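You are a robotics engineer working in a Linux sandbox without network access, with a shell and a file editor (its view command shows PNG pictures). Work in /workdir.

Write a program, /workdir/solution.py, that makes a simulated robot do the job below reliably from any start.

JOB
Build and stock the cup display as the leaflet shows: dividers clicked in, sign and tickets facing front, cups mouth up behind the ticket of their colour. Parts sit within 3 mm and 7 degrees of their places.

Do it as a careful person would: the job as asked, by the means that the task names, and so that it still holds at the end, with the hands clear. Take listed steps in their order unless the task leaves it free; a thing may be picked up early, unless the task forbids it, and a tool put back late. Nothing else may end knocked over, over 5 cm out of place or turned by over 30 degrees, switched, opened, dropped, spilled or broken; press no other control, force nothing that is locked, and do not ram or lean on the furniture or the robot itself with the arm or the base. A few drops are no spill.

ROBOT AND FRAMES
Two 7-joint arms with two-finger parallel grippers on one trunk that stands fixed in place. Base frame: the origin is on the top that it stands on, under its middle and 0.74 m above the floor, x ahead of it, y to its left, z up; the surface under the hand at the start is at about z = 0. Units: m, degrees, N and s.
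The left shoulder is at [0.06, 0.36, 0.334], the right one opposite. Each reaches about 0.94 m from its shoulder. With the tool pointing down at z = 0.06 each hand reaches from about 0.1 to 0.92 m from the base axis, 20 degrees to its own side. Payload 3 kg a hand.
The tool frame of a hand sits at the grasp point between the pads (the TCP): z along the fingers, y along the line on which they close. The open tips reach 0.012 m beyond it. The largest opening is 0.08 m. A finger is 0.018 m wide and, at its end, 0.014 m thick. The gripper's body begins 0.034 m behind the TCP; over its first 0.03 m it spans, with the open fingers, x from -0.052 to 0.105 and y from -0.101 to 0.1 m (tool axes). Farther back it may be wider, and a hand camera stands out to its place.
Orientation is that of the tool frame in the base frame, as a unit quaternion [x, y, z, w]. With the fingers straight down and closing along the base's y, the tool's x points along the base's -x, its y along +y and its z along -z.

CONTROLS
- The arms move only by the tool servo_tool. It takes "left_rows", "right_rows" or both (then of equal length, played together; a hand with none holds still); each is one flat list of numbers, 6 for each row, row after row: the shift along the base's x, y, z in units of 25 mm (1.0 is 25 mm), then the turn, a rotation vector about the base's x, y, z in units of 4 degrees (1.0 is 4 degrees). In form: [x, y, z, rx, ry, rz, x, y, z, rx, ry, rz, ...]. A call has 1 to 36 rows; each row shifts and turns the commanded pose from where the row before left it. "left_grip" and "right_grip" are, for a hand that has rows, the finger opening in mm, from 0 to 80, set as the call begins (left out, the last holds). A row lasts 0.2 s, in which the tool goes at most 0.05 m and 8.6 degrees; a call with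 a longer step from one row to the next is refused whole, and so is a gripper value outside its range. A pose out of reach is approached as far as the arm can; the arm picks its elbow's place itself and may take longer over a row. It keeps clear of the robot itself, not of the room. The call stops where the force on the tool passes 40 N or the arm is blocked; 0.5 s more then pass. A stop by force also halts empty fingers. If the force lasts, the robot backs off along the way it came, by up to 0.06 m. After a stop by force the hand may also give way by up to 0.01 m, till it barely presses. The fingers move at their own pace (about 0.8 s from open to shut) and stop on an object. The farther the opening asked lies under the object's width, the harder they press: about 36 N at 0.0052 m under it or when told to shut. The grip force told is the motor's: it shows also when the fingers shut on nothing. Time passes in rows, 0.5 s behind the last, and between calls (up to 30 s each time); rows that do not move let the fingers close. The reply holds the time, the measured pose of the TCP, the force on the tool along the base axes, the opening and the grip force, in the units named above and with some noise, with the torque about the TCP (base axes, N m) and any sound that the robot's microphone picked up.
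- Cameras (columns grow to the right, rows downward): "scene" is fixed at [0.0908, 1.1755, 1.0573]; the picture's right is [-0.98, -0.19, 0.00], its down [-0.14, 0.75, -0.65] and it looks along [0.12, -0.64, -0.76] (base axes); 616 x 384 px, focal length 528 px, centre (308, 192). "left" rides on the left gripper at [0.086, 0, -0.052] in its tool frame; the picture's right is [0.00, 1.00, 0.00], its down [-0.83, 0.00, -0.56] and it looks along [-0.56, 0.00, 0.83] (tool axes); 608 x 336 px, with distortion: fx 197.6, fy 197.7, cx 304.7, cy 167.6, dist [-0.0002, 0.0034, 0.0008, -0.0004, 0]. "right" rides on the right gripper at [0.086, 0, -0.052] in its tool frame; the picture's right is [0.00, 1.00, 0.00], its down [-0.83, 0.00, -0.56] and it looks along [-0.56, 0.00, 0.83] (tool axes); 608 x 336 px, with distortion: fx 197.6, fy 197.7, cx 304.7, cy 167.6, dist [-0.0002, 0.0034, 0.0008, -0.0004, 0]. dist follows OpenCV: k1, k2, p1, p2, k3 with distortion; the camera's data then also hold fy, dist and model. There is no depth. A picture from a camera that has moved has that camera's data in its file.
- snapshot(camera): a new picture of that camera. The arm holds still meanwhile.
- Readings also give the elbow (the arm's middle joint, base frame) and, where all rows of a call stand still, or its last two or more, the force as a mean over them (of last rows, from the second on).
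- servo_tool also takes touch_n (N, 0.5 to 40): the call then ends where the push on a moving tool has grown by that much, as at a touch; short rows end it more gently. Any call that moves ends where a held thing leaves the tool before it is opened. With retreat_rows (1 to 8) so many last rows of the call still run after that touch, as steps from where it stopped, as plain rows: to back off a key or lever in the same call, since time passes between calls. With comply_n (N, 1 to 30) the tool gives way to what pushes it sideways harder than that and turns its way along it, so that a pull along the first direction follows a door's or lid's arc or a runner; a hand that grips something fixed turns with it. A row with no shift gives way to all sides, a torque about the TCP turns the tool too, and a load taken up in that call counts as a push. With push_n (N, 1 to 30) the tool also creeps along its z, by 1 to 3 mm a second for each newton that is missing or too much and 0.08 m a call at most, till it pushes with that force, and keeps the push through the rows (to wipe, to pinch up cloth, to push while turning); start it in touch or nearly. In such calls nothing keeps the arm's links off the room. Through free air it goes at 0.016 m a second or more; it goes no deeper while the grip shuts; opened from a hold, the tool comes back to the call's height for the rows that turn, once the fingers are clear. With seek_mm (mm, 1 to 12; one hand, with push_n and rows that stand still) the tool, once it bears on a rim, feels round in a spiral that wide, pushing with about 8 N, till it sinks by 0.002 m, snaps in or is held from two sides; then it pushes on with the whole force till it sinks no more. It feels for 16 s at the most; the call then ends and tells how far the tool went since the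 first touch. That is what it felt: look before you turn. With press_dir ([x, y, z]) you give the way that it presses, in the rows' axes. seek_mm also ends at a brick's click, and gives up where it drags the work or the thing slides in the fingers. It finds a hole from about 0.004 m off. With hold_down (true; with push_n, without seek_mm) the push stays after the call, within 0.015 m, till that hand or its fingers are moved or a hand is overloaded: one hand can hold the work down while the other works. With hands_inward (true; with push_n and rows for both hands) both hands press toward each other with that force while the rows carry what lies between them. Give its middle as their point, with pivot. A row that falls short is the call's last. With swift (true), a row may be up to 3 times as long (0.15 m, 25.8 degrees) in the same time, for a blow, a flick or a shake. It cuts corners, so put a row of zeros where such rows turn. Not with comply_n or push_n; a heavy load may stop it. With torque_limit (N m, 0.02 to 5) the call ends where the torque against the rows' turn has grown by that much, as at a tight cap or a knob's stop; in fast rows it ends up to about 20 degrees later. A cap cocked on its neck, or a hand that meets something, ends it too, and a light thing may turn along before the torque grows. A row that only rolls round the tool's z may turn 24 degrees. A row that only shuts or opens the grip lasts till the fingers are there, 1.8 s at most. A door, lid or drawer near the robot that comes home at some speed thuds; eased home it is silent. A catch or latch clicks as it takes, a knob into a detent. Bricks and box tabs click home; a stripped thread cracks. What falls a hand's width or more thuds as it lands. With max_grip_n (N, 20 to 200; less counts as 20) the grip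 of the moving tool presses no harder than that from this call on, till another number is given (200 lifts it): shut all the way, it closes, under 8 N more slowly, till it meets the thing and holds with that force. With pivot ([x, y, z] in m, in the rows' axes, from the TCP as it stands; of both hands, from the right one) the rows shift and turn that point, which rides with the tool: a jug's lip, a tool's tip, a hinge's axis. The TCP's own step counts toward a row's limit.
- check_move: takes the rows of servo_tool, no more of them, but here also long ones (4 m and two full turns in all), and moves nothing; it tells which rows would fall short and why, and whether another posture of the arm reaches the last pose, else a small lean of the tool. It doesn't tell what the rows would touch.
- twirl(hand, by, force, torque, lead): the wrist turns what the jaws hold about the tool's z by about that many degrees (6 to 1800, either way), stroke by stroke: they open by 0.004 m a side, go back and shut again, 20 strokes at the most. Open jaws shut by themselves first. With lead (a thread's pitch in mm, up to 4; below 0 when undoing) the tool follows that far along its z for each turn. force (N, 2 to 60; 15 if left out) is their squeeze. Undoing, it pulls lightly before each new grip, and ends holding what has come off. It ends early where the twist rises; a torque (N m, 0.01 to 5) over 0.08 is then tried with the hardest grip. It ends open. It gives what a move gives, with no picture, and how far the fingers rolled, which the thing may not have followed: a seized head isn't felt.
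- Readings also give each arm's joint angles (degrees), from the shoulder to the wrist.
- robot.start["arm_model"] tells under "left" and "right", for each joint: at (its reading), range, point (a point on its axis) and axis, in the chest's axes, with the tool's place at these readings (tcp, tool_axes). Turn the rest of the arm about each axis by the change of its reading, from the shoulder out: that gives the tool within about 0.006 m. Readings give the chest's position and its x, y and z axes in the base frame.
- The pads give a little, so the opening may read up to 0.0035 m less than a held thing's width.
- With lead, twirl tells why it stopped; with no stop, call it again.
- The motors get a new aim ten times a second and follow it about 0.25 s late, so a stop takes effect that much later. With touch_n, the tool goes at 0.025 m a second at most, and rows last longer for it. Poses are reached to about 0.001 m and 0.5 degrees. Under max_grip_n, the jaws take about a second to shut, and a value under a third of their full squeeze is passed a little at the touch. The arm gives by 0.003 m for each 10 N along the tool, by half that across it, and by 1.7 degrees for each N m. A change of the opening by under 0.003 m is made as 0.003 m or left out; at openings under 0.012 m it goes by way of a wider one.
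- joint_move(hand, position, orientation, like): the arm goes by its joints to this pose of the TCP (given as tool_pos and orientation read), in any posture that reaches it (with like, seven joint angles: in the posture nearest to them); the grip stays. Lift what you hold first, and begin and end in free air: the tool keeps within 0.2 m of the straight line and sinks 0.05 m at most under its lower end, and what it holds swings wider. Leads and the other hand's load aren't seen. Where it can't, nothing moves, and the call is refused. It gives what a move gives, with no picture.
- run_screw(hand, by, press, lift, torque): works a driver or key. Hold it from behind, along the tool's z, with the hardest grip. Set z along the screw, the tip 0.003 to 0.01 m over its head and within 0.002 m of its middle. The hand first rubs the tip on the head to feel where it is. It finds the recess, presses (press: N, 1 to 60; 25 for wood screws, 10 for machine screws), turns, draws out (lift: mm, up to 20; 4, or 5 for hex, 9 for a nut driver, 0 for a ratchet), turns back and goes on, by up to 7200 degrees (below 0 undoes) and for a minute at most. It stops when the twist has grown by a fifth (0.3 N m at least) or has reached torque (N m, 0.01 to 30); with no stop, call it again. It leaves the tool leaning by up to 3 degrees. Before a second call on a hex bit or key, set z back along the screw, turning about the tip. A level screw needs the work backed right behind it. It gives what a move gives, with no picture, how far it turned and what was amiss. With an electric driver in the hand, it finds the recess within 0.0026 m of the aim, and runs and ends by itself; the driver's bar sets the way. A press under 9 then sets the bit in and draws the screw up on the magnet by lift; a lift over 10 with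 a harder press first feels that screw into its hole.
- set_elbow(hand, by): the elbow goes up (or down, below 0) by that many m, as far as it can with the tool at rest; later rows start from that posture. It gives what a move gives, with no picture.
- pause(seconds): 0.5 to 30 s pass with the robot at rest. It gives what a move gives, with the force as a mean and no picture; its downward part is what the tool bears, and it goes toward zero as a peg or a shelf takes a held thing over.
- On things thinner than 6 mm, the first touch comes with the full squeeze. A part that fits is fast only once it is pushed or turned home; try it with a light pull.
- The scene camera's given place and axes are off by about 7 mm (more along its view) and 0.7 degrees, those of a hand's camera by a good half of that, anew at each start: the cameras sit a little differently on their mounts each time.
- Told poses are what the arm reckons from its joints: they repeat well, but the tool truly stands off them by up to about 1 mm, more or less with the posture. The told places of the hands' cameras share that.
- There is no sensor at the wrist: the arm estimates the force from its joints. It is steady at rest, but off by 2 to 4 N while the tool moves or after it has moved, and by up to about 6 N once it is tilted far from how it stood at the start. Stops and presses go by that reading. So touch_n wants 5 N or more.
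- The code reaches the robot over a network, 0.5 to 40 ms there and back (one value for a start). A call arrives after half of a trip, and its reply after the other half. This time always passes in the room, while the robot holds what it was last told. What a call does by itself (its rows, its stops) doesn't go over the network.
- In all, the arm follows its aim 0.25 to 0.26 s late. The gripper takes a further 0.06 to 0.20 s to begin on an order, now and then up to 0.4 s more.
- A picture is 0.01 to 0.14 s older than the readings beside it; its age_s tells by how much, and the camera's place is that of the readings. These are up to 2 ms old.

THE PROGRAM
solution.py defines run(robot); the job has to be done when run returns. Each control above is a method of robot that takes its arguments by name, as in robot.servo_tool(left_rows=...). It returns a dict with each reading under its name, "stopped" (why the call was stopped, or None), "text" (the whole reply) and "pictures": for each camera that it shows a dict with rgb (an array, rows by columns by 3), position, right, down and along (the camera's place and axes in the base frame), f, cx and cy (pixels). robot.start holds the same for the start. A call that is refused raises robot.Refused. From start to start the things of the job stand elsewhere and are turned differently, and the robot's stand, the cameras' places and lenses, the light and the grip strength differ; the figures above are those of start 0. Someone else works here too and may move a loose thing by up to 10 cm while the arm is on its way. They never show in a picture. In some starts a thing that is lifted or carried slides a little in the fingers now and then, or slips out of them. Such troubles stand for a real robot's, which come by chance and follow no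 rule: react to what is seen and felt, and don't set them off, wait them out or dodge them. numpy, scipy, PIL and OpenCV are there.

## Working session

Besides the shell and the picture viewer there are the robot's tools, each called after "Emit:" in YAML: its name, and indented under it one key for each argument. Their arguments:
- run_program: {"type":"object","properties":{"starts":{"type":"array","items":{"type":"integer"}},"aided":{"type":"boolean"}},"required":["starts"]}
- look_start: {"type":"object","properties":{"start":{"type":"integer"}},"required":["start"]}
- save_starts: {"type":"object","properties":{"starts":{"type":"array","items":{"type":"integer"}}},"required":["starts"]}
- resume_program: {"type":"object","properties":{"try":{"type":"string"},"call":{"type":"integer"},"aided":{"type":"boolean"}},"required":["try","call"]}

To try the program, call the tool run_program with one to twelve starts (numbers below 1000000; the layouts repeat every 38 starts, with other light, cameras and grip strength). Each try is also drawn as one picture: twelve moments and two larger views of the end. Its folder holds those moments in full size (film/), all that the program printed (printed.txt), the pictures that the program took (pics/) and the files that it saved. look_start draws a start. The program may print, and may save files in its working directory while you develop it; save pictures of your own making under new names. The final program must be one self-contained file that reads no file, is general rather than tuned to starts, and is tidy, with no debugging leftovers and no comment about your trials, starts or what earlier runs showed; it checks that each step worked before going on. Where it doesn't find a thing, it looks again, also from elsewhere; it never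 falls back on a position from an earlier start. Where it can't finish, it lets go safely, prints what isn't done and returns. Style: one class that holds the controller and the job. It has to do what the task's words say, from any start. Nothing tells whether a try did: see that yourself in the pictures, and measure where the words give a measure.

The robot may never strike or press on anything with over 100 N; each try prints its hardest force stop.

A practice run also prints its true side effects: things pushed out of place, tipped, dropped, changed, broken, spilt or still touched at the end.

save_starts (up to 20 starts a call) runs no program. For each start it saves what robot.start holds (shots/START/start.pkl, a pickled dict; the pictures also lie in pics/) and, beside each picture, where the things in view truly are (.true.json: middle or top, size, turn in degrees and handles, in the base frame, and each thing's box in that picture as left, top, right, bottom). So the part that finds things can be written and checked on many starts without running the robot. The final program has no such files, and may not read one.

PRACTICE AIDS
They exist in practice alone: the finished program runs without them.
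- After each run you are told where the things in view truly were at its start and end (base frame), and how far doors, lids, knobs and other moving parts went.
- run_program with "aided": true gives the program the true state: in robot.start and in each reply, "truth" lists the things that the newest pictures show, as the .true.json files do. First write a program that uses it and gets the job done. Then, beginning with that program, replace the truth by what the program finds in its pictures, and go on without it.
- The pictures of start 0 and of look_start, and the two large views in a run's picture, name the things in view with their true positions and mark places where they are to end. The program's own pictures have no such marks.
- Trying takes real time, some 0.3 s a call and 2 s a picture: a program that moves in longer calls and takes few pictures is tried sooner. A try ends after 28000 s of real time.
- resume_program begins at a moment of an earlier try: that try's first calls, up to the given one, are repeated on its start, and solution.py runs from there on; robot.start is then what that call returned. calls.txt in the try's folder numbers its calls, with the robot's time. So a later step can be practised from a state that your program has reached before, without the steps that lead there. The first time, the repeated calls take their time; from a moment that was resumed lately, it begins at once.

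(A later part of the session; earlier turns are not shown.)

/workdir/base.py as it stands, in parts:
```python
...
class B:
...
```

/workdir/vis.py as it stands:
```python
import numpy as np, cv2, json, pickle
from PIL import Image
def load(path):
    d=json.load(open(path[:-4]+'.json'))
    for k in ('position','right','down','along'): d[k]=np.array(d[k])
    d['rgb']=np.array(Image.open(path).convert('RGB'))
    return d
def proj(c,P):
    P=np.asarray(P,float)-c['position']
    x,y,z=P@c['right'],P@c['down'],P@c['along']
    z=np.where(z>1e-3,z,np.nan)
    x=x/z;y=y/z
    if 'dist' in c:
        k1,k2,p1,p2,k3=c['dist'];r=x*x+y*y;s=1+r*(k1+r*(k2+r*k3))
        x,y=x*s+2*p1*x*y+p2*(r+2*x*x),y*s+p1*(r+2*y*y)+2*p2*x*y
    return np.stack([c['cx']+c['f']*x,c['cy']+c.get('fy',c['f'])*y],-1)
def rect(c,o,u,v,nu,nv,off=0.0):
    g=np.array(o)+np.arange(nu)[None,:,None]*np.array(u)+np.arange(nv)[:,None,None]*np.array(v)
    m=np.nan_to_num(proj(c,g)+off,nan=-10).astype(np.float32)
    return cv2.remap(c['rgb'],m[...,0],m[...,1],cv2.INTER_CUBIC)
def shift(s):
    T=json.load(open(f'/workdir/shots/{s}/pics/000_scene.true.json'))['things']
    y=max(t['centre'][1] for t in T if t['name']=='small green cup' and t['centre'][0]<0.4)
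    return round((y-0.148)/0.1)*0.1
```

View /workdir/tmp/a.png

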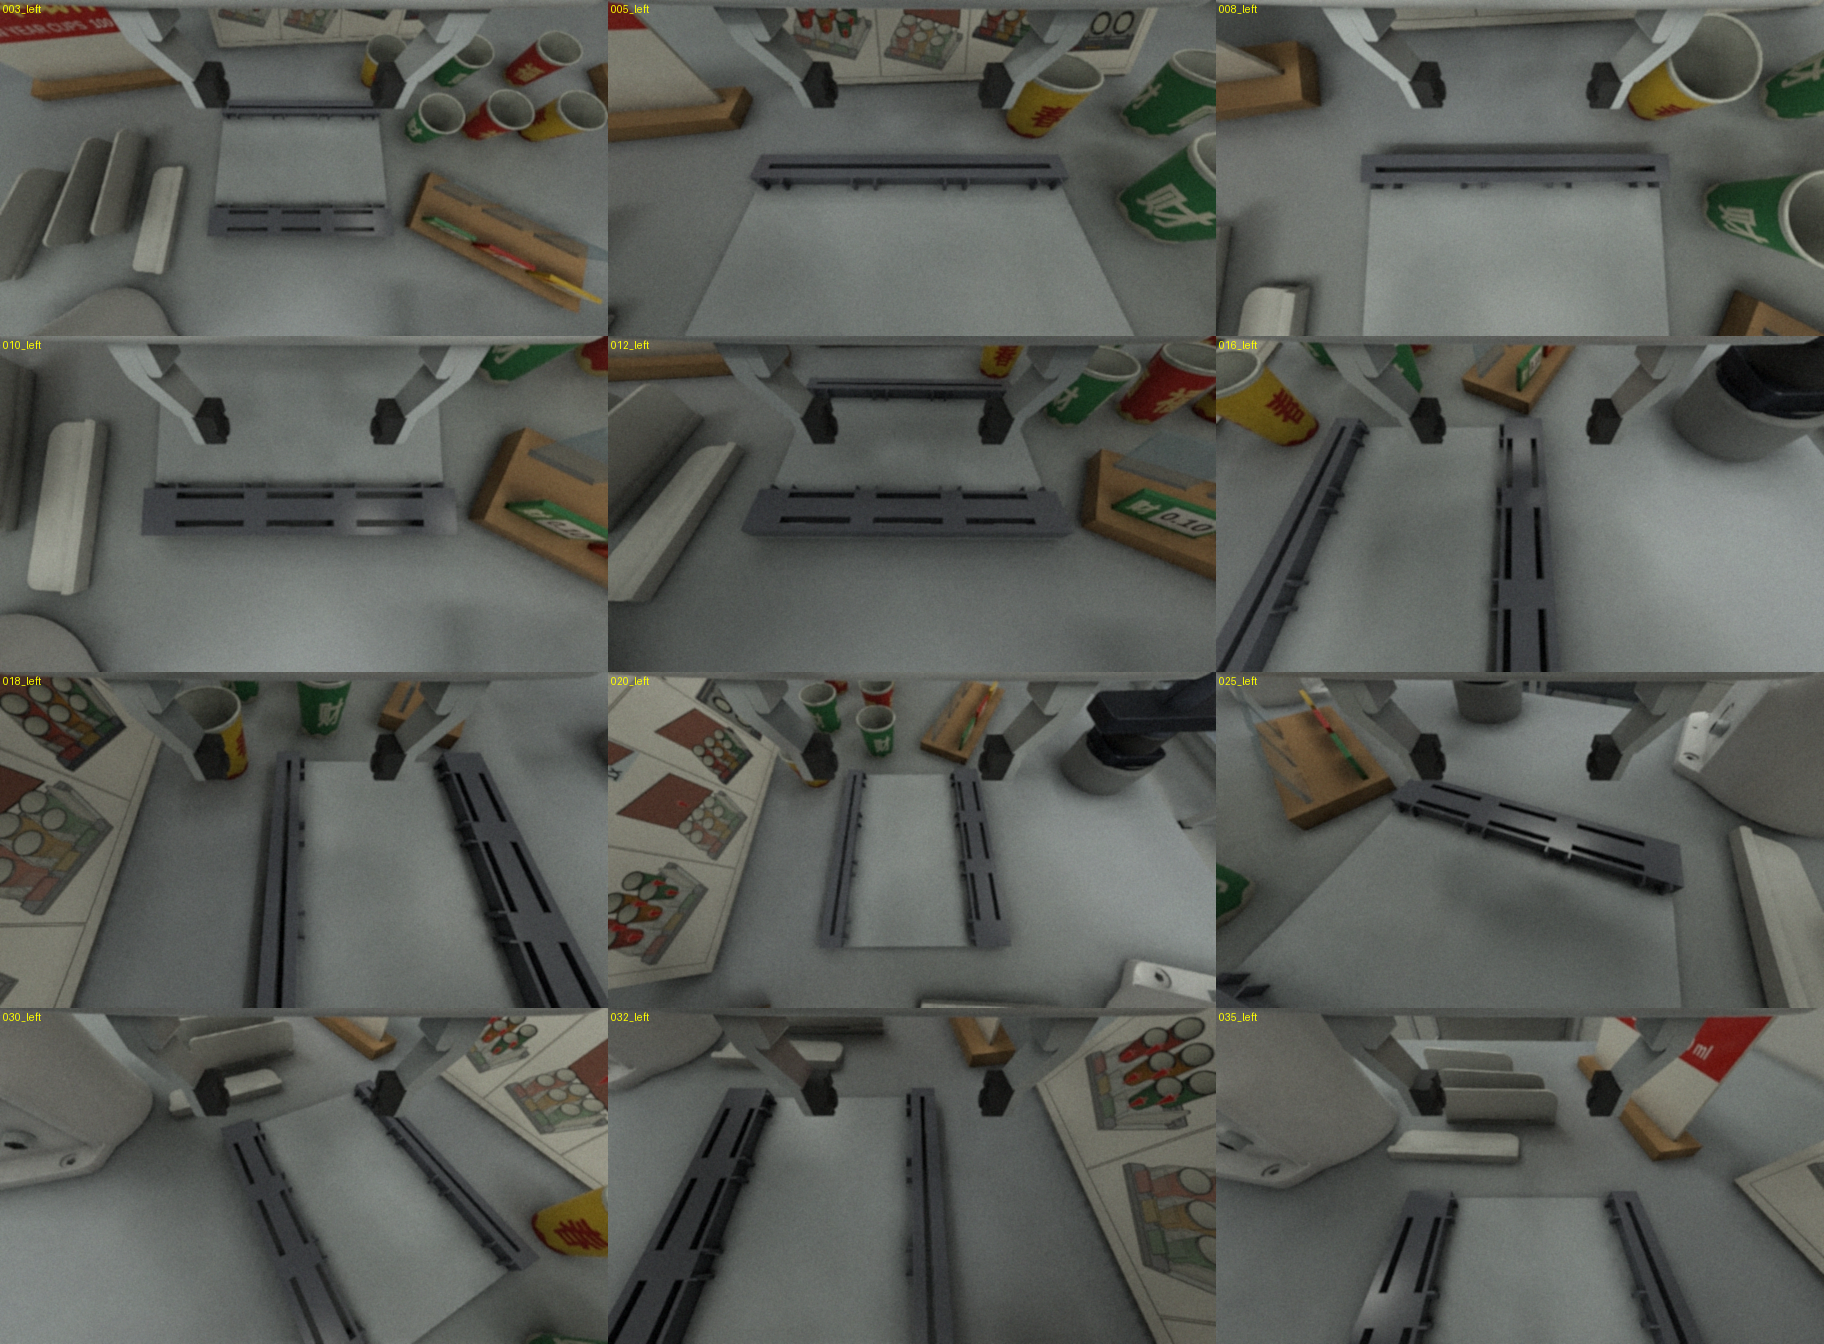

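View /workdir/tmp/b.png

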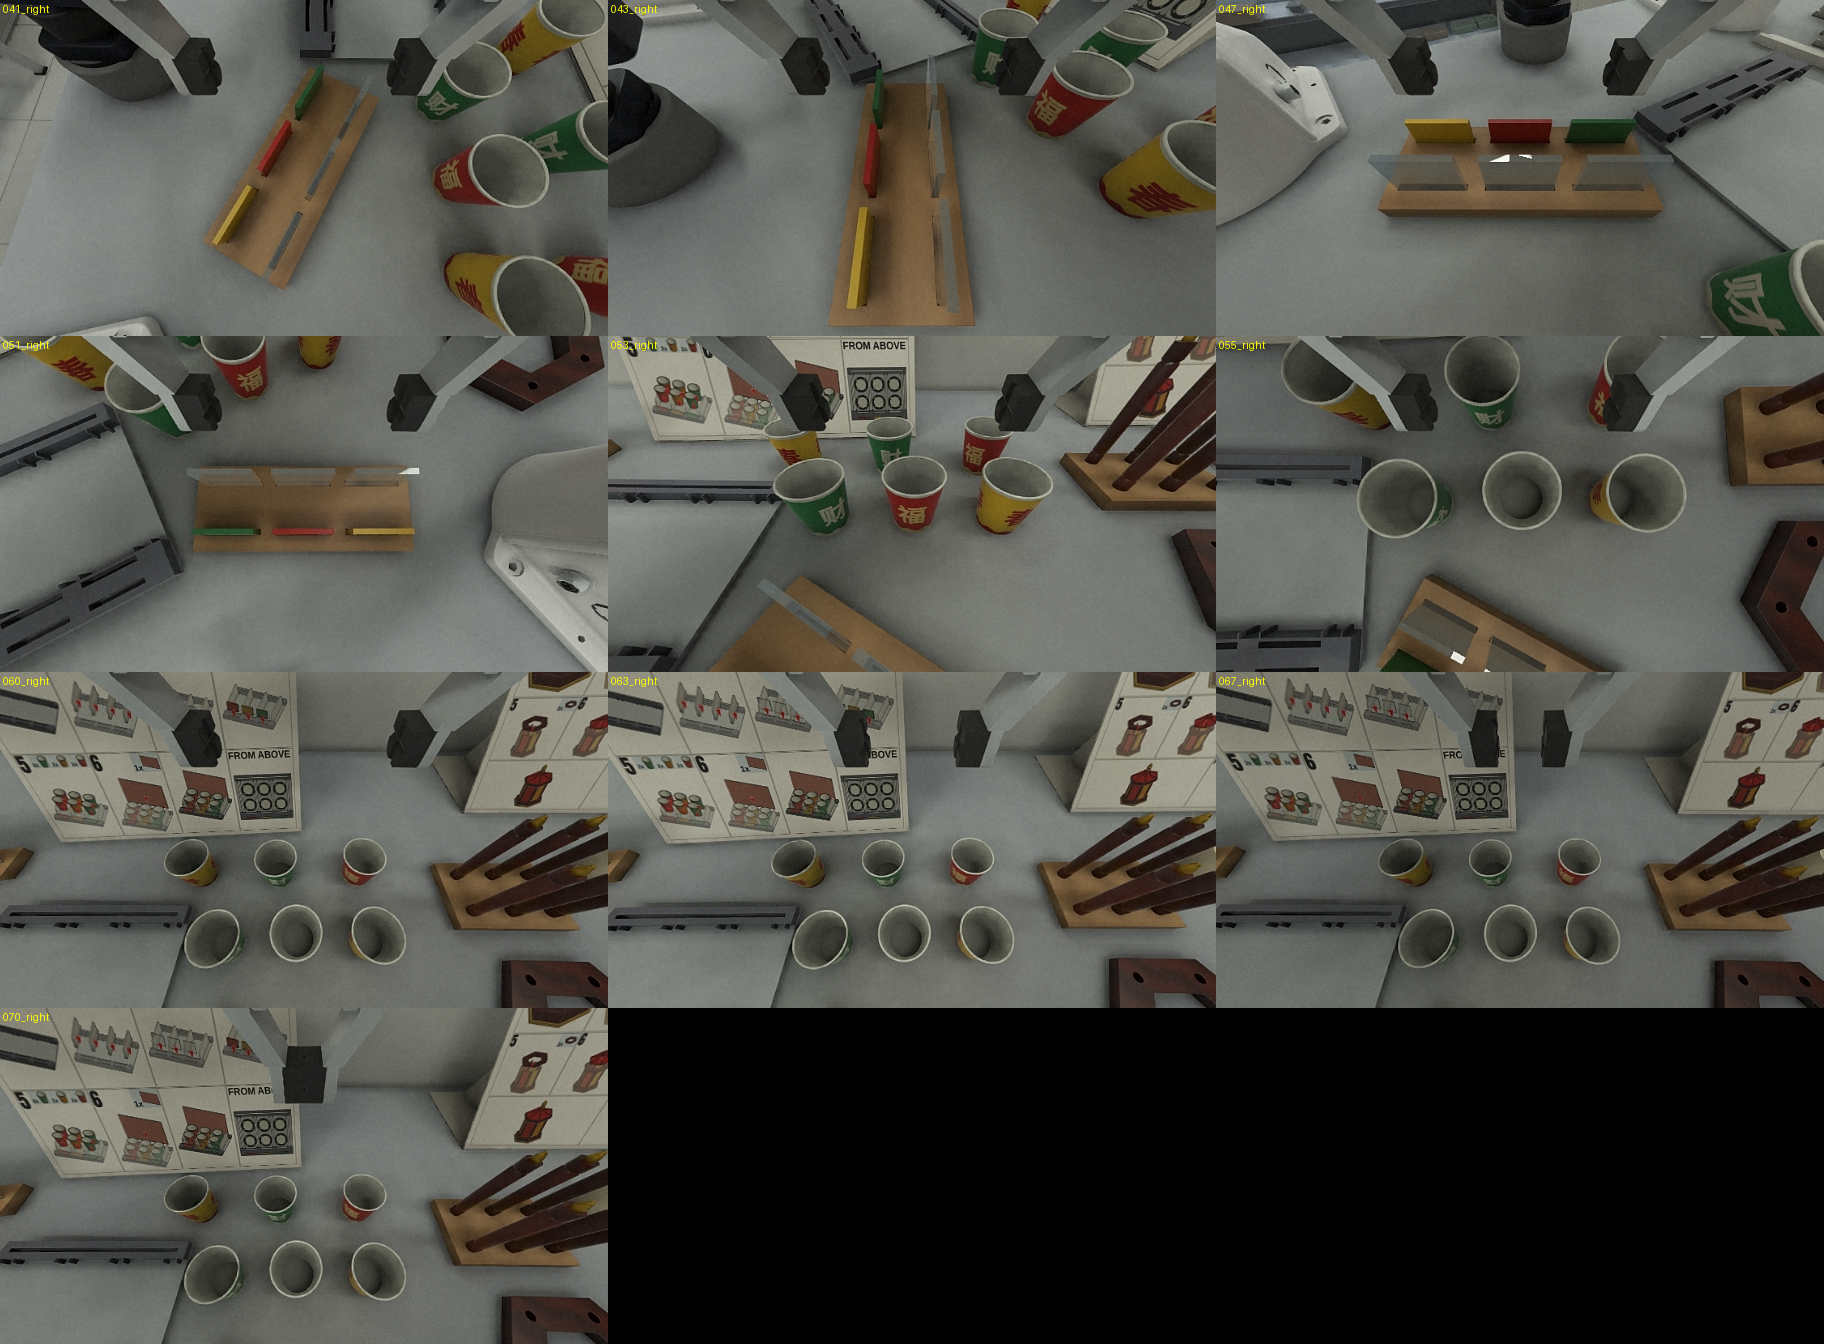

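```bash
cd /workdir; python3 - <<'E'
from vis import *
from PIL import ImageDraw
P='runs/005_start19/pics/'
def top(n,x0,x1,y0,y1,z,res=0.00025):
    c=load(P+n+'.png'); nu=int((y1-y0)/res); nv=int((x1-x0)/res)
    im=rect(c,[x1,y1,z],[0,-res,0],[-res,0,0],nu,nv)
    im=Image.fromarray((np.clip(im/150,0,1)*255).astype(np.uint8)); d=ImageDraw.Draw(im)
    for x in np.arange(np.ceil(x0*100),x1*100): v=(x1-x/100)/res; d.line((0,v,8,v),fill=(255,0,0)); d.text((10,v-5),f'{x*10:.0f}',fill=(255,0,0))
    for y in np.arange(np.ceil(y0*100),y1*100): u=(y1-y/100)/res; d.line((u,0,u,8),fill=(255,0,0)); d.text((u-8,9),f'{y*10:.0f}',fill=(255,0,0))
    return im
ims=[top('010_left',0.18,0.26,0,0.26,0.016),top('025_left',0.18,0.26,0,0.26,0.016),top('008_left',0.36,0.42,0,0.26,0.016),top('005_left',0.36,0.42,0,0.26,0.016)]
o=Image.new('RGB',(1040,1120));y=0
for i in ims:o.paste(i,(0,y));y+=i.height
o.save('tmp/a.png')
E
```

```text
(no output)
```

View /workdir/tmp/a.png

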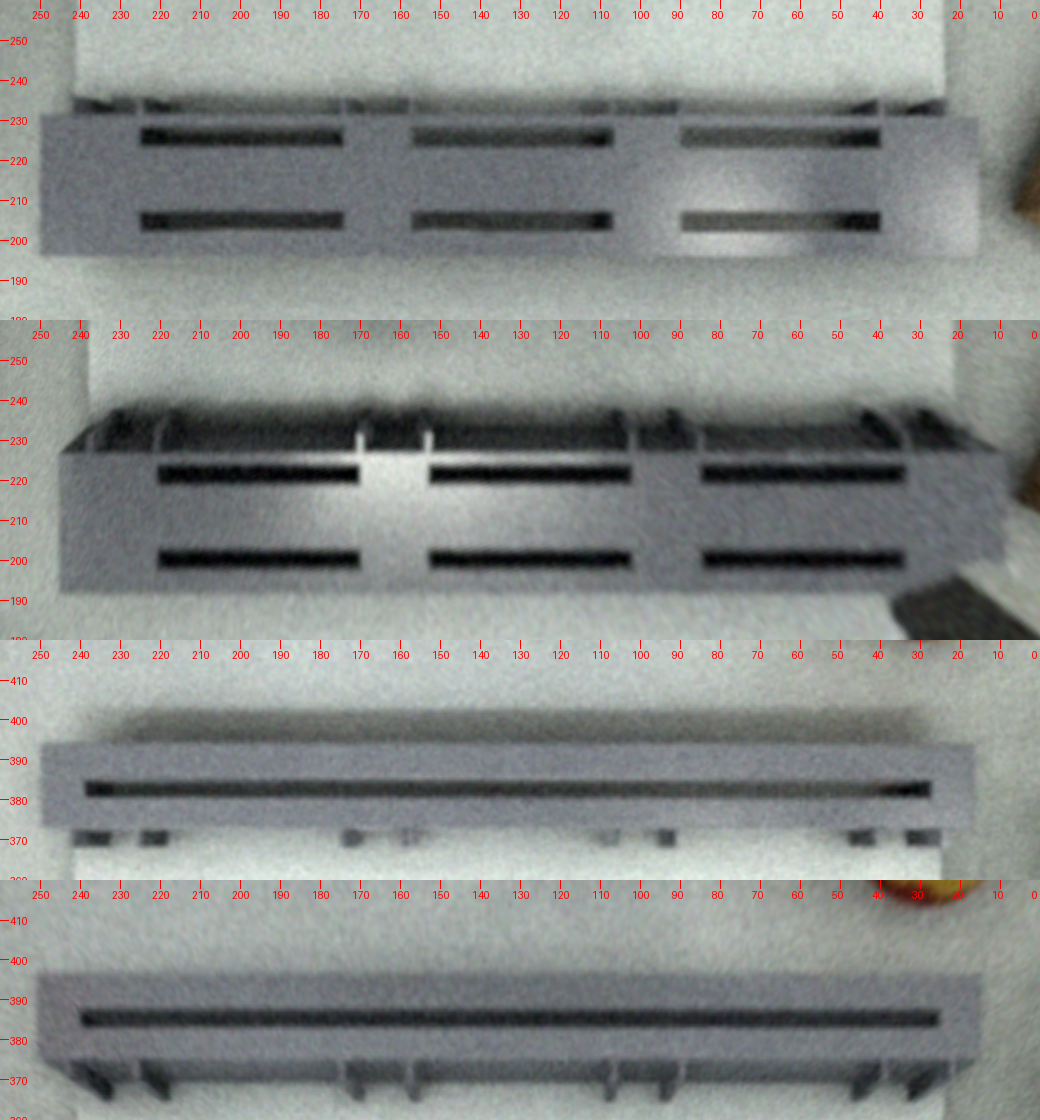

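```bash
cd /workdir; cat > fit.py <<'E'
import numpy as np, cv2
from scipy.spatial.transform import Rotation as Rot
from scipy.ndimage import map_coordinates
from scipy.optimize import least_squares
from vis import *
def corrected(c,e):
    "e: 6 numbers; shift (m) and turn (rad) in camera axes"
    A=np.array([c['right'],c['down'],c['along']]).T
    u,_,vt=np.linalg.svd(A);A=u@vt
    d=dict(c); d['position']=c['position']+A@e[:3]; B=A@Rot.from_rotvec(e[3:6]).as_matrix()
    d['right'],d['down'],d['along']=B.T
    if len(e)>6: d['f']=c['f']*(1+e[6]); d['fy']=c['fy']*(1+e[6])
    if len(e)>7: d['cx']=c['cx']+e[7]; d['cy']=c['cy']+e[8]
    return d
def gray(c,lin=False):
    g=c['rgb'].astype(np.float32).mean(2)
    if lin: g=(g/255)**2.2*255*3
    return cv2.GaussianBlur(g,(0,0),0.6)
def samples(segs,n):
    "segs: list of (a,b,pol); returns points, dirs; dark side is to the left of a->b seen from +z if pol=1"
    P=[];D=[];I=[]
    for k,((a,b),m) in enumerate(zip(segs,n)):
        a=np.array(a);b=np.array(b)
        t=(np.arange(m)+0.5)/m
        if m==1: t=np.array([.5])
        else: t=0.08+0.84*t
        P.append(a+t[:,None]*(b-a));D.append(np.tile((b-a)/np.linalg.norm(b-a),(m,1)));I+= [k]*m
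    return np.vstack(P),np.vstack(D),np.array(I)
def search(c,g,P,D,S,rad,minc=2.0):
    "S: 3D vector pointing to the brighter side. returns target px, normal, strength"
    p=proj(c,P);t=proj(c,P+D*1e-4)-p;t/=np.linalg.norm(t,axis=1)[:,None]
    n=np.stack([-t[:,1],t[:,0]],1); s=proj(c,P+S*1e-4)-p
    n*=np.sign((n*s).sum(1))[:,None]
    o=np.arange(-rad-0.5,rad+0.51,0.25)
    v=0
    for w in (-1,0,1):
        q=p[:,None]+o[None,:,None]*n[:,None]+w*t[:,None]
        v=v+map_coordinates(g,[np.nan_to_num(q[...,1]),np.nan_to_num(q[...,0])],order=1,mode='nearest')/3
    gr=v[:,4:]-v[:,:-4];o=o[2:-2]
    k=np.clip(gr.argmax(1),1,len(o)-2);i=np.arange(len(k))
    a,b,cc=gr[i,k-1],gr[i,k],gr[i,k+1]
    off=o[k]+0.25*np.clip(0.5*(a-cc)/np.minimum(a-2*b+cc,-1e-6),-1,1)
    H,W=g.shape
    ok=(b>minc)&(b>=a)&(b>=cc)&(p[:,0]>3)&(p[:,0]<W-4)&(p[:,1]>3)&(p[:,1]<H-4)
    return p+off[:,None]*n,n,b,ok
def draw(c,segs,sc=3,col=(255,0,0)):
    im=cv2.resize(np.clip(c['rgb']*1.5,0,255).astype(np.uint8),None,fx=sc,fy=sc,interpolation=cv2.INTER_CUBIC)
    for a,b in segs:
        p=proj(c,np.linspace(a,b,12))
        if np.isnan(p).any(): continue
        cv2.polylines(im,[np.round(((p+0.5)*sc-0.5)*16).astype(np.int32)],False,col,1,cv2.LINE_AA,4)
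    return im
E
cat > ba_tray.py <<'E'
from fit import *
import glob,sys
P='runs/005_start19/pics/'
cams=[load(f) for f in sorted(glob.glob(P+'*_left.png'))[1:]]
G=[gray(c) for c in cams]
names='y yaw h hw xf0 xf1 xt wt xs ws ls pitch xr0 xr1 xg wg lg'.split()
x0=np.array([0.13,0,0.016,0.118,0.194,0.229,0.2025,0.005,0.2235,0.005,0.051,0.0675,0.373,0.395,0.384,0.004,0.213]+[0]*9)
def rectseg(x0,x1,y0,y1,z,sign):
    return [((x0,y0,z),(x0,y1,z),(-sign,0,0)),((x1,y0,z),(x1,y1,z),(sign,0,0)),((x0,y0,z),(x1,y0,z),(0,-sign,0)),((x0,y1,z),(x1,y1,z),(0,sign,0))]
def model(x):
    y,yaw,h,hw,xf0,xf1,xt,wt,xs,ws,ls,pitch,xr0,xr1,xg,wg,lg=x[:17]
    S=[];n=[]
    for k in (-1,0,1):
        for xc,w in ((xt,wt),(xs,ws)):
            S+=rectseg(xc-w/2,xc+w/2,k*pitch-ls/2,k*pitch+ls/2,h,1);n+=[8,8,1,1]
    S+=rectseg(xg-wg/2,xg+wg/2,-lg/2,lg/2,h,1);n+=[30,30,1,1]
    S+=rectseg(xf0,xf1,-hw,hw,h,1);n+=[30,30,6,6]
    S+=rectseg(xr0,xr1,-hw,hw,h,1);n+=[30,30,4,4]
    R=Rot.from_euler('z',yaw).as_matrix();o=np.array([0.3,0,0])
    f=lambda p:R@(np.array(p)-o)+o+[0,y,0]
    segs=[(f(a),f(b)) for a,b,s in S]
    Pp,D,I=samples(segs,n)
    return Pp,D,np.array([s for a,b,s in S],float)[I],I,segs
x=x0.copy()
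# coarse: per-view shift search
def coarse(c,g):
    Pp,D,S,I,segs=model(x0);m=I<28;best=None
    gy,gx=np.gradient(cv2.GaussianBlur(g,(0,0),0.8))
    for dx in np.arange(-.008,.008,.0005):
        for dy in np.arange(-.008,.008,.001):
            p=proj(c,Pp[m]+[dx,dy,0]);s=proj(c,Pp[m]+[dx,dy,0]+S[m]*1e-4)-p;s/=np.linalg.norm(s,axis=1)[:,None]
            p=np.nan_to_num(p,nan=-5);s=np.nan_to_num(s)
            v=(map_coordinates(gx,p.T[::-1],order=1)*s[:,0]+map_coordinates(gy,p.T[::-1],order=1)*s[:,1]).clip(-6,6).sum()
            if best is None or v>best[0]:best=(v,dx,dy)
    return np.array([best[1],best[2],0])
off=[coarse(c,g) for c,g in zip(cams,G)];print(np.round(np.array(off)*1000,1)[:,:2].tolist())
for it,rad in enumerate((3,3,2,2,1.5,1.5)):
    Pp,D,S,I,segs=model(x);obs=[]
    for c,g,o in zip(cams,G,off):
        cc=corrected(c,x[17:]);PP=Pp+(o if it==0 else 0)
        t,n,b,ok=search(cc,g,PP,D,S,rad)
        sil=((cc['position']-PP)*S).sum(1)<0
        ok&=(I<28)|sil
        ok&=proj(cc,PP)[:,1]<225
        obs.append((t,n,ok))
    def res(x):
        Pp=model(x)[0]
        return np.concatenate([((proj(corrected(c,x[17:]),Pp[ok])-t[ok])*n[ok]).sum(1) for c,(t,n,ok) in zip(cams,obs)]+[x[23:24]/FS,x[24:26]/0.01])
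    FS=float(sys.argv[1])
    r=least_squares(res,x,loss='soft_l1',f_scale=0.3,x_scale=np.array([1e-3]*24+[1,1]));x=r.x
    print(it,len(r.fun),np.median(abs(r.fun)))
print({n:round(v*1000,2) for n,v in zip(names,x)});print(np.round(x[17:20]*1000,2),np.round(np.degrees(x[20:23]),3),x[23:])
print([round(float(np.median(abs(((proj(corrected(c,x[17:]),model(x)[0][ok])-t[ok])*n[ok]).sum(1)))),2) for c,(t,n,ok) in zip(cams,obs)])
np.save('tmp/e19.npy',x[17:])
E
python3 ba_tray.py 0.00001; python3 ba_tray.py 0.05
```

```text
[[5.0, 3.0], [0.5, 2.0], [-1.5, 3.0], [2.0, 2.0], [3.0, 2.0], [2.5, -2.0], [7.5, -2.0], [4.5, 1.0], [-3.5, -3.0], [1.0, 4.0], [2.5, 4.0], [1.5, 7.0]]
0 1527 0.4467918342062357
1 1653 0.3701588619088883
2 1643 0.3675407348992546
3 1658 0.3637785985151182
4 1615 0.34362054255941715
5 1616 0.3480463848172278
{'y': np.float64(130.7), 'yaw': np.float64(3.53), 'h': np.float64(19.03), 'hw': np.float64(122.39), 'xf0': np.float64(193.23), 'xf1': np.float64(226.66), 'xt': np.float64(202.28), 'wt': np.float64(4.92), 'xs': np.float64(224.16), 'ws': np.float64(4.88), 'ls': np.float64(52.47), 'pitch': np.float64(70.33), 'xr0': np.float64(266.61), 'xr1': np.float64(399.74), 'xg': np.float64(386.18), 'wg': np.float64(14.12), 'lg': np.float64(220.59)}
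[ -0.75  -1.83 -10.  ] [-0.145 -0.32  -0.255] [ 4.23860348e-08 -2.34987568e-03  6.46936694e-05]
[0.1, 0.48, 0.28, 0.38, 0.28, 0.59, 0.27, 0.67, 0.18, 0.27, 0.47, 0.68]
[[5.0, 3.0], [0.5, 2.0], [-1.5, 3.0], [2.0, 2.0], [3.0, 2.0], [2.5, -2.0], [7.5, -2.0], [4.5, 1.0], [-3.5, -3.0], [1.0, 4.0], [2.5, 4.0], [1.5, 7.0]]
0 1527 0.4525266885150253
1 1652 0.3622207993370169
2 1636 0.35605433194443414
3 1661 0.3523024103307091
4 1613 0.33860329667011574
5 1614 0.3420931801967441
{'y': np.float64(130.65), 'yaw': np.float64(2.89), 'h': np.float64(18.96), 'hw': np.float64(122.4), 'xf0': np.float64(193.23), 'xf1': np.float64(226.69), 'xt': np.float64(202.29), 'wt': np.float64(4.91), 'xs': np.float64(224.17), 'ws': np.float64(4.89), 'ls': np.float64(52.48), 'pitch': np.float64(70.32), 'xr0': np.float64(302.47), 'xr1': np.float64(399.52), 'xg': np.float64(386.14), 'wg': np.float64(14.07), 'lg': np.float64(219.91)}
[ -0.71  -1.9  -10.3 ] [-0.154 -0.336 -0.222] [ 0.00250582 -0.00219056  0.00024185]
[0.15, 0.45, 0.27, 0.36, 0.3, 0.52, 0.28, 0.67, 0.17, 0.24, 0.48, 0.59]
```

```bash
cd /workdir; python3 - <<'E'
import re
s=open('ba_tray.py').read()
s=s.replace("x0=np.array([0.13,0,0.016,0.118,0.194,0.229,0.2025,0.005,0.2235,0.005,0.051,0.0675,0.373,0.395,0.384,0.004,0.213]+[0]*9)","x0=np.array([0.1307,0,0.019,0.1224,0.193,0.23,0.2023,0.005,0.2242,0.005,0.0525,0.0703,0.379,0.402,0.3905,0.004,0.2206]+[-.00075,-.00183,-.01,-.0025,-.0055,-.0044,0,0,0])")
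s=s.replace("p=proj(c,Pp[m]+[dx,dy,0]);s=proj(c,","c=c0;p=proj(c,Pp[m]+[dx,dy,0]);s=proj(c,").replace("Pp,D,S,I,segs=model(x0);m=I<28","c0=corrected(c,x0[17:]);Pp,D,S,I,segs=model(x0);m=I<28")
s=s.replace("+[x[23:24]/FS,","+[(x-x0)[:17]/0.005,x[23:24]/FS,").replace("(3,3,2,2,1.5,1.5)","(3,3,3,3,2,2,1.5,1.5,1.5)").replace("round(v*1000,2)","round(float(v*1000),2)")
s+='''
ims=[draw(corrected(cams[i],x[17:]),model(x)[4],2) for i in (1,5,7,11)]
Image.fromarray(np.vstack([np.hstack(ims[:2]),np.hstack(ims[2:])])).resize((1824,1008)).save('tmp/a.png')
'''
open('ba_tray.py','w').write(s)
E
python3 ba_tray.py 0.05|tail -4; python3 ba_tray.py 0.00001
```

```text
8 1655 0.35474751224230927
{'y': 130.59, 'yaw': 2.15, 'h': 18.8, 'hw': 122.41, 'xf0': 193.24, 'xf1': 226.68, 'xt': 202.27, 'wt': 4.9, 'xs': 224.15, 'ws': 4.88, 'ls': 52.44, 'pitch': 70.33, 'xr0': 379.0, 'xr1': 401.61, 'xg': 386.11, 'wg': 14.04, 'lg': 219.86}
[ -0.69  -1.97 -10.35] [-0.151 -0.361 -0.17 ] [ 0.00384211 -0.00200993  0.00028038]
[0.16, 0.65, 0.43, 0.35, 0.29, 0.52, 0.29, 0.71, 0.16, 0.25, 0.45, 0.51]
[[0.5, -1.0], [-8.0, 0.0], [-8.0, 0.0], [0.0, 0.0], [0.0, -1.0], [0.5, 2.0], [-1.0, -1.0], [0.0, 1.0], [-1.0, -1.0], [0.0, 0.0], [-1.0, -1.0], [1.0, -1.0]]
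0 1545 0.4730123839518564
1 1689 0.35746462233369736
2 1747 0.39198651356612235
3 1745 0.3977835164989829
4 1706 0.36578270290997317
5 1694 0.36397619293761896
6 1648 0.3454154092046639
7 1650 0.3432929411749587
8 1651 0.34371982305785753
{'y': 130.62, 'yaw': 2.65, 'h': 18.84, 'hw': 122.46, 'xf0': 193.19, 'xf1': 226.66, 'xt': 202.25, 'wt': 4.91, 'xs': 224.14, 'ws': 4.88, 'ls': 52.48, 'pitch': 70.36, 'xr0': 379.0, 'xr1': 401.59, 'xg': 386.17, 'wg': 14.11, 'lg': 219.92}
[-0.72 -1.92 -9.86] [-0.143 -0.344 -0.201] [ 6.54704459e-08 -2.18243258e-03  1.54416219e-05]
[0.08, 0.62, 0.47, 0.35, 0.28, 0.55, 0.26, 0.73, 0.16, 0.28, 0.46, 0.58]
```

```bash
cd /workdir; sed -i 's/0.379,0.402,0.3905/0.370,0.3925,0.3815/' ba_tray.py;  python3 ba_tray.py 0.05|tail -4; python3 ba_tray.py 0.00001 | tail -4
```

```text
8 1770 0.3507667107664688
{'y': 130.55, 'yaw': 1.71, 'h': 19.14, 'hw': 122.42, 'xf0': 193.25, 'xf1': 226.69, 'xt': 202.28, 'wt': 4.91, 'xs': 224.16, 'ws': 4.88, 'ls': 52.46, 'pitch': 70.36, 'xr0': 370.0, 'xr1': 393.14, 'xg': 381.2, 'wg': 4.19, 'lg': 222.26}
[ -0.69  -1.8  -10.61] [-0.138 -0.353 -0.142] [ 0.00320425 -0.00229382  0.00022739]
[0.15, 0.54, 0.21, 0.38, 0.35, 0.43, 0.33, 0.71, 0.16, 0.2, 0.55, 0.45]
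8 1770 0.35814442609926195
{'y': 130.55, 'yaw': 1.87, 'h': 19.21, 'hw': 122.46, 'xf0': 193.25, 'xf1': 226.67, 'xt': 202.27, 'wt': 4.91, 'xs': 224.15, 'ws': 4.87, 'ls': 52.47, 'pitch': 70.38, 'xr0': 370.0, 'xr1': 393.18, 'xg': 381.23, 'wg': 4.2, 'lg': 222.3}
[ -0.72  -1.71 -10.21] [-0.123 -0.346 -0.151] [ 5.67470640e-08 -2.47620303e-03  2.61268937e-05]
[0.09, 0.53, 0.22, 0.42, 0.33, 0.45, 0.33, 0.72, 0.16, 0.23, 0.55, 0.49]
```

View /workdir/tmp/a.png

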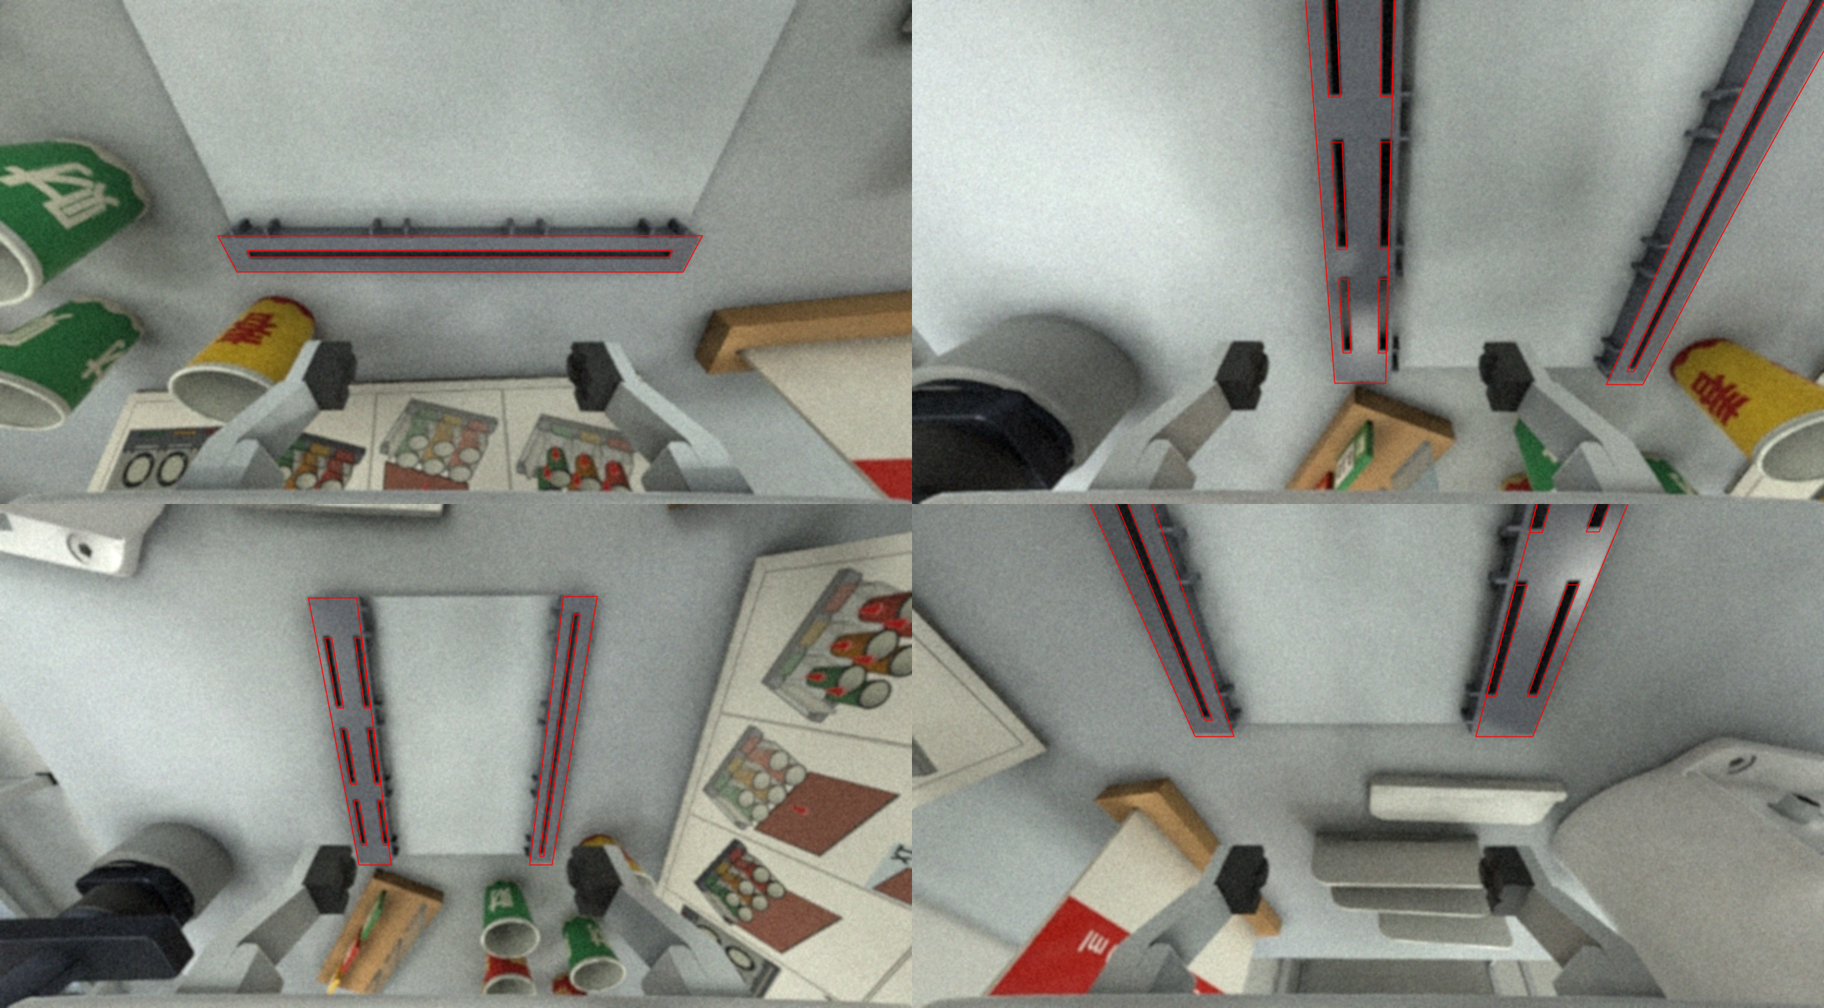

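```bash
cd /workdir
python3 - <<'E'
from fit import *
from PIL import ImageDraw
ims=[]
def grid(c,crop,sc,planeY=True,y0=0.0):
    segs=[]
    for x in np.arange(-0.15,0.16,0.05): segs.append(([x,y0,0],[x,y0,0.3]))
    for z in np.arange(0,0.31,0.05): segs.append(([-0.15,y0,z],[0.15,y0,z]))
    im=draw(c,segs,sc)
    return im
o=Image.new('RGB',(1800,1200))
# side rectifications on plane y=0 and top view on z=0
k=0
for f in ['shots/27/pics/000_scene.png','shots/28/pics/000_scene.png','shots/11/pics/000_scene.png']:
    c=load(f);res=0.001
    im=Image.fromarray(np.clip(rect(c,[-0.35,0,0.55],[res,0,0],[0,0,-res],600,600)*1.4,0,255).astype(np.uint8));d=ImageDraw.Draw(im)
    for x in range(-300,250,100): d.line((x+350,0,x+350,600),fill=(255,0,0));d.text((x+352,2),str(x),fill=(255,0,0))
    for z in range(0,550,100): d.line((0,550-z,600,550-z),fill=(255,0,0));d.text((2,550-z),str(z),fill=(255,0,0))
    o.paste(im,(k*600,0));k+=1
k=0
for f,yy in [('shots/19/pics/000_scene.png',0.5),('shots/6/pics/000_scene.png',0.5),('shots/12/pics/000_scene.png',0.5)]:
    c=load(f);res=0.001
    im=Image.fromarray(np.clip(rect(c,[0.35,yy,0.0],[0,-res,0],[-res,0,0],600,600)*1.4,0,255).astype(np.uint8));d=ImageDraw.Draw(im)
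    for y in range(-100,500,100): d.line((500-y,0,500-y,600),fill=(255,0,0));d.text((502-y,2),str(y),fill=(255,0,0))
    for x in range(-200,350,100): d.line((0,350-x,600,350-x),fill=(255,0,0));d.text((2,350-x),str(x),fill=(255,0,0))
    o.paste(im,(k*600,600));k+=1
o.save('tmp/a.png')
E
```

```text
(no output)
```

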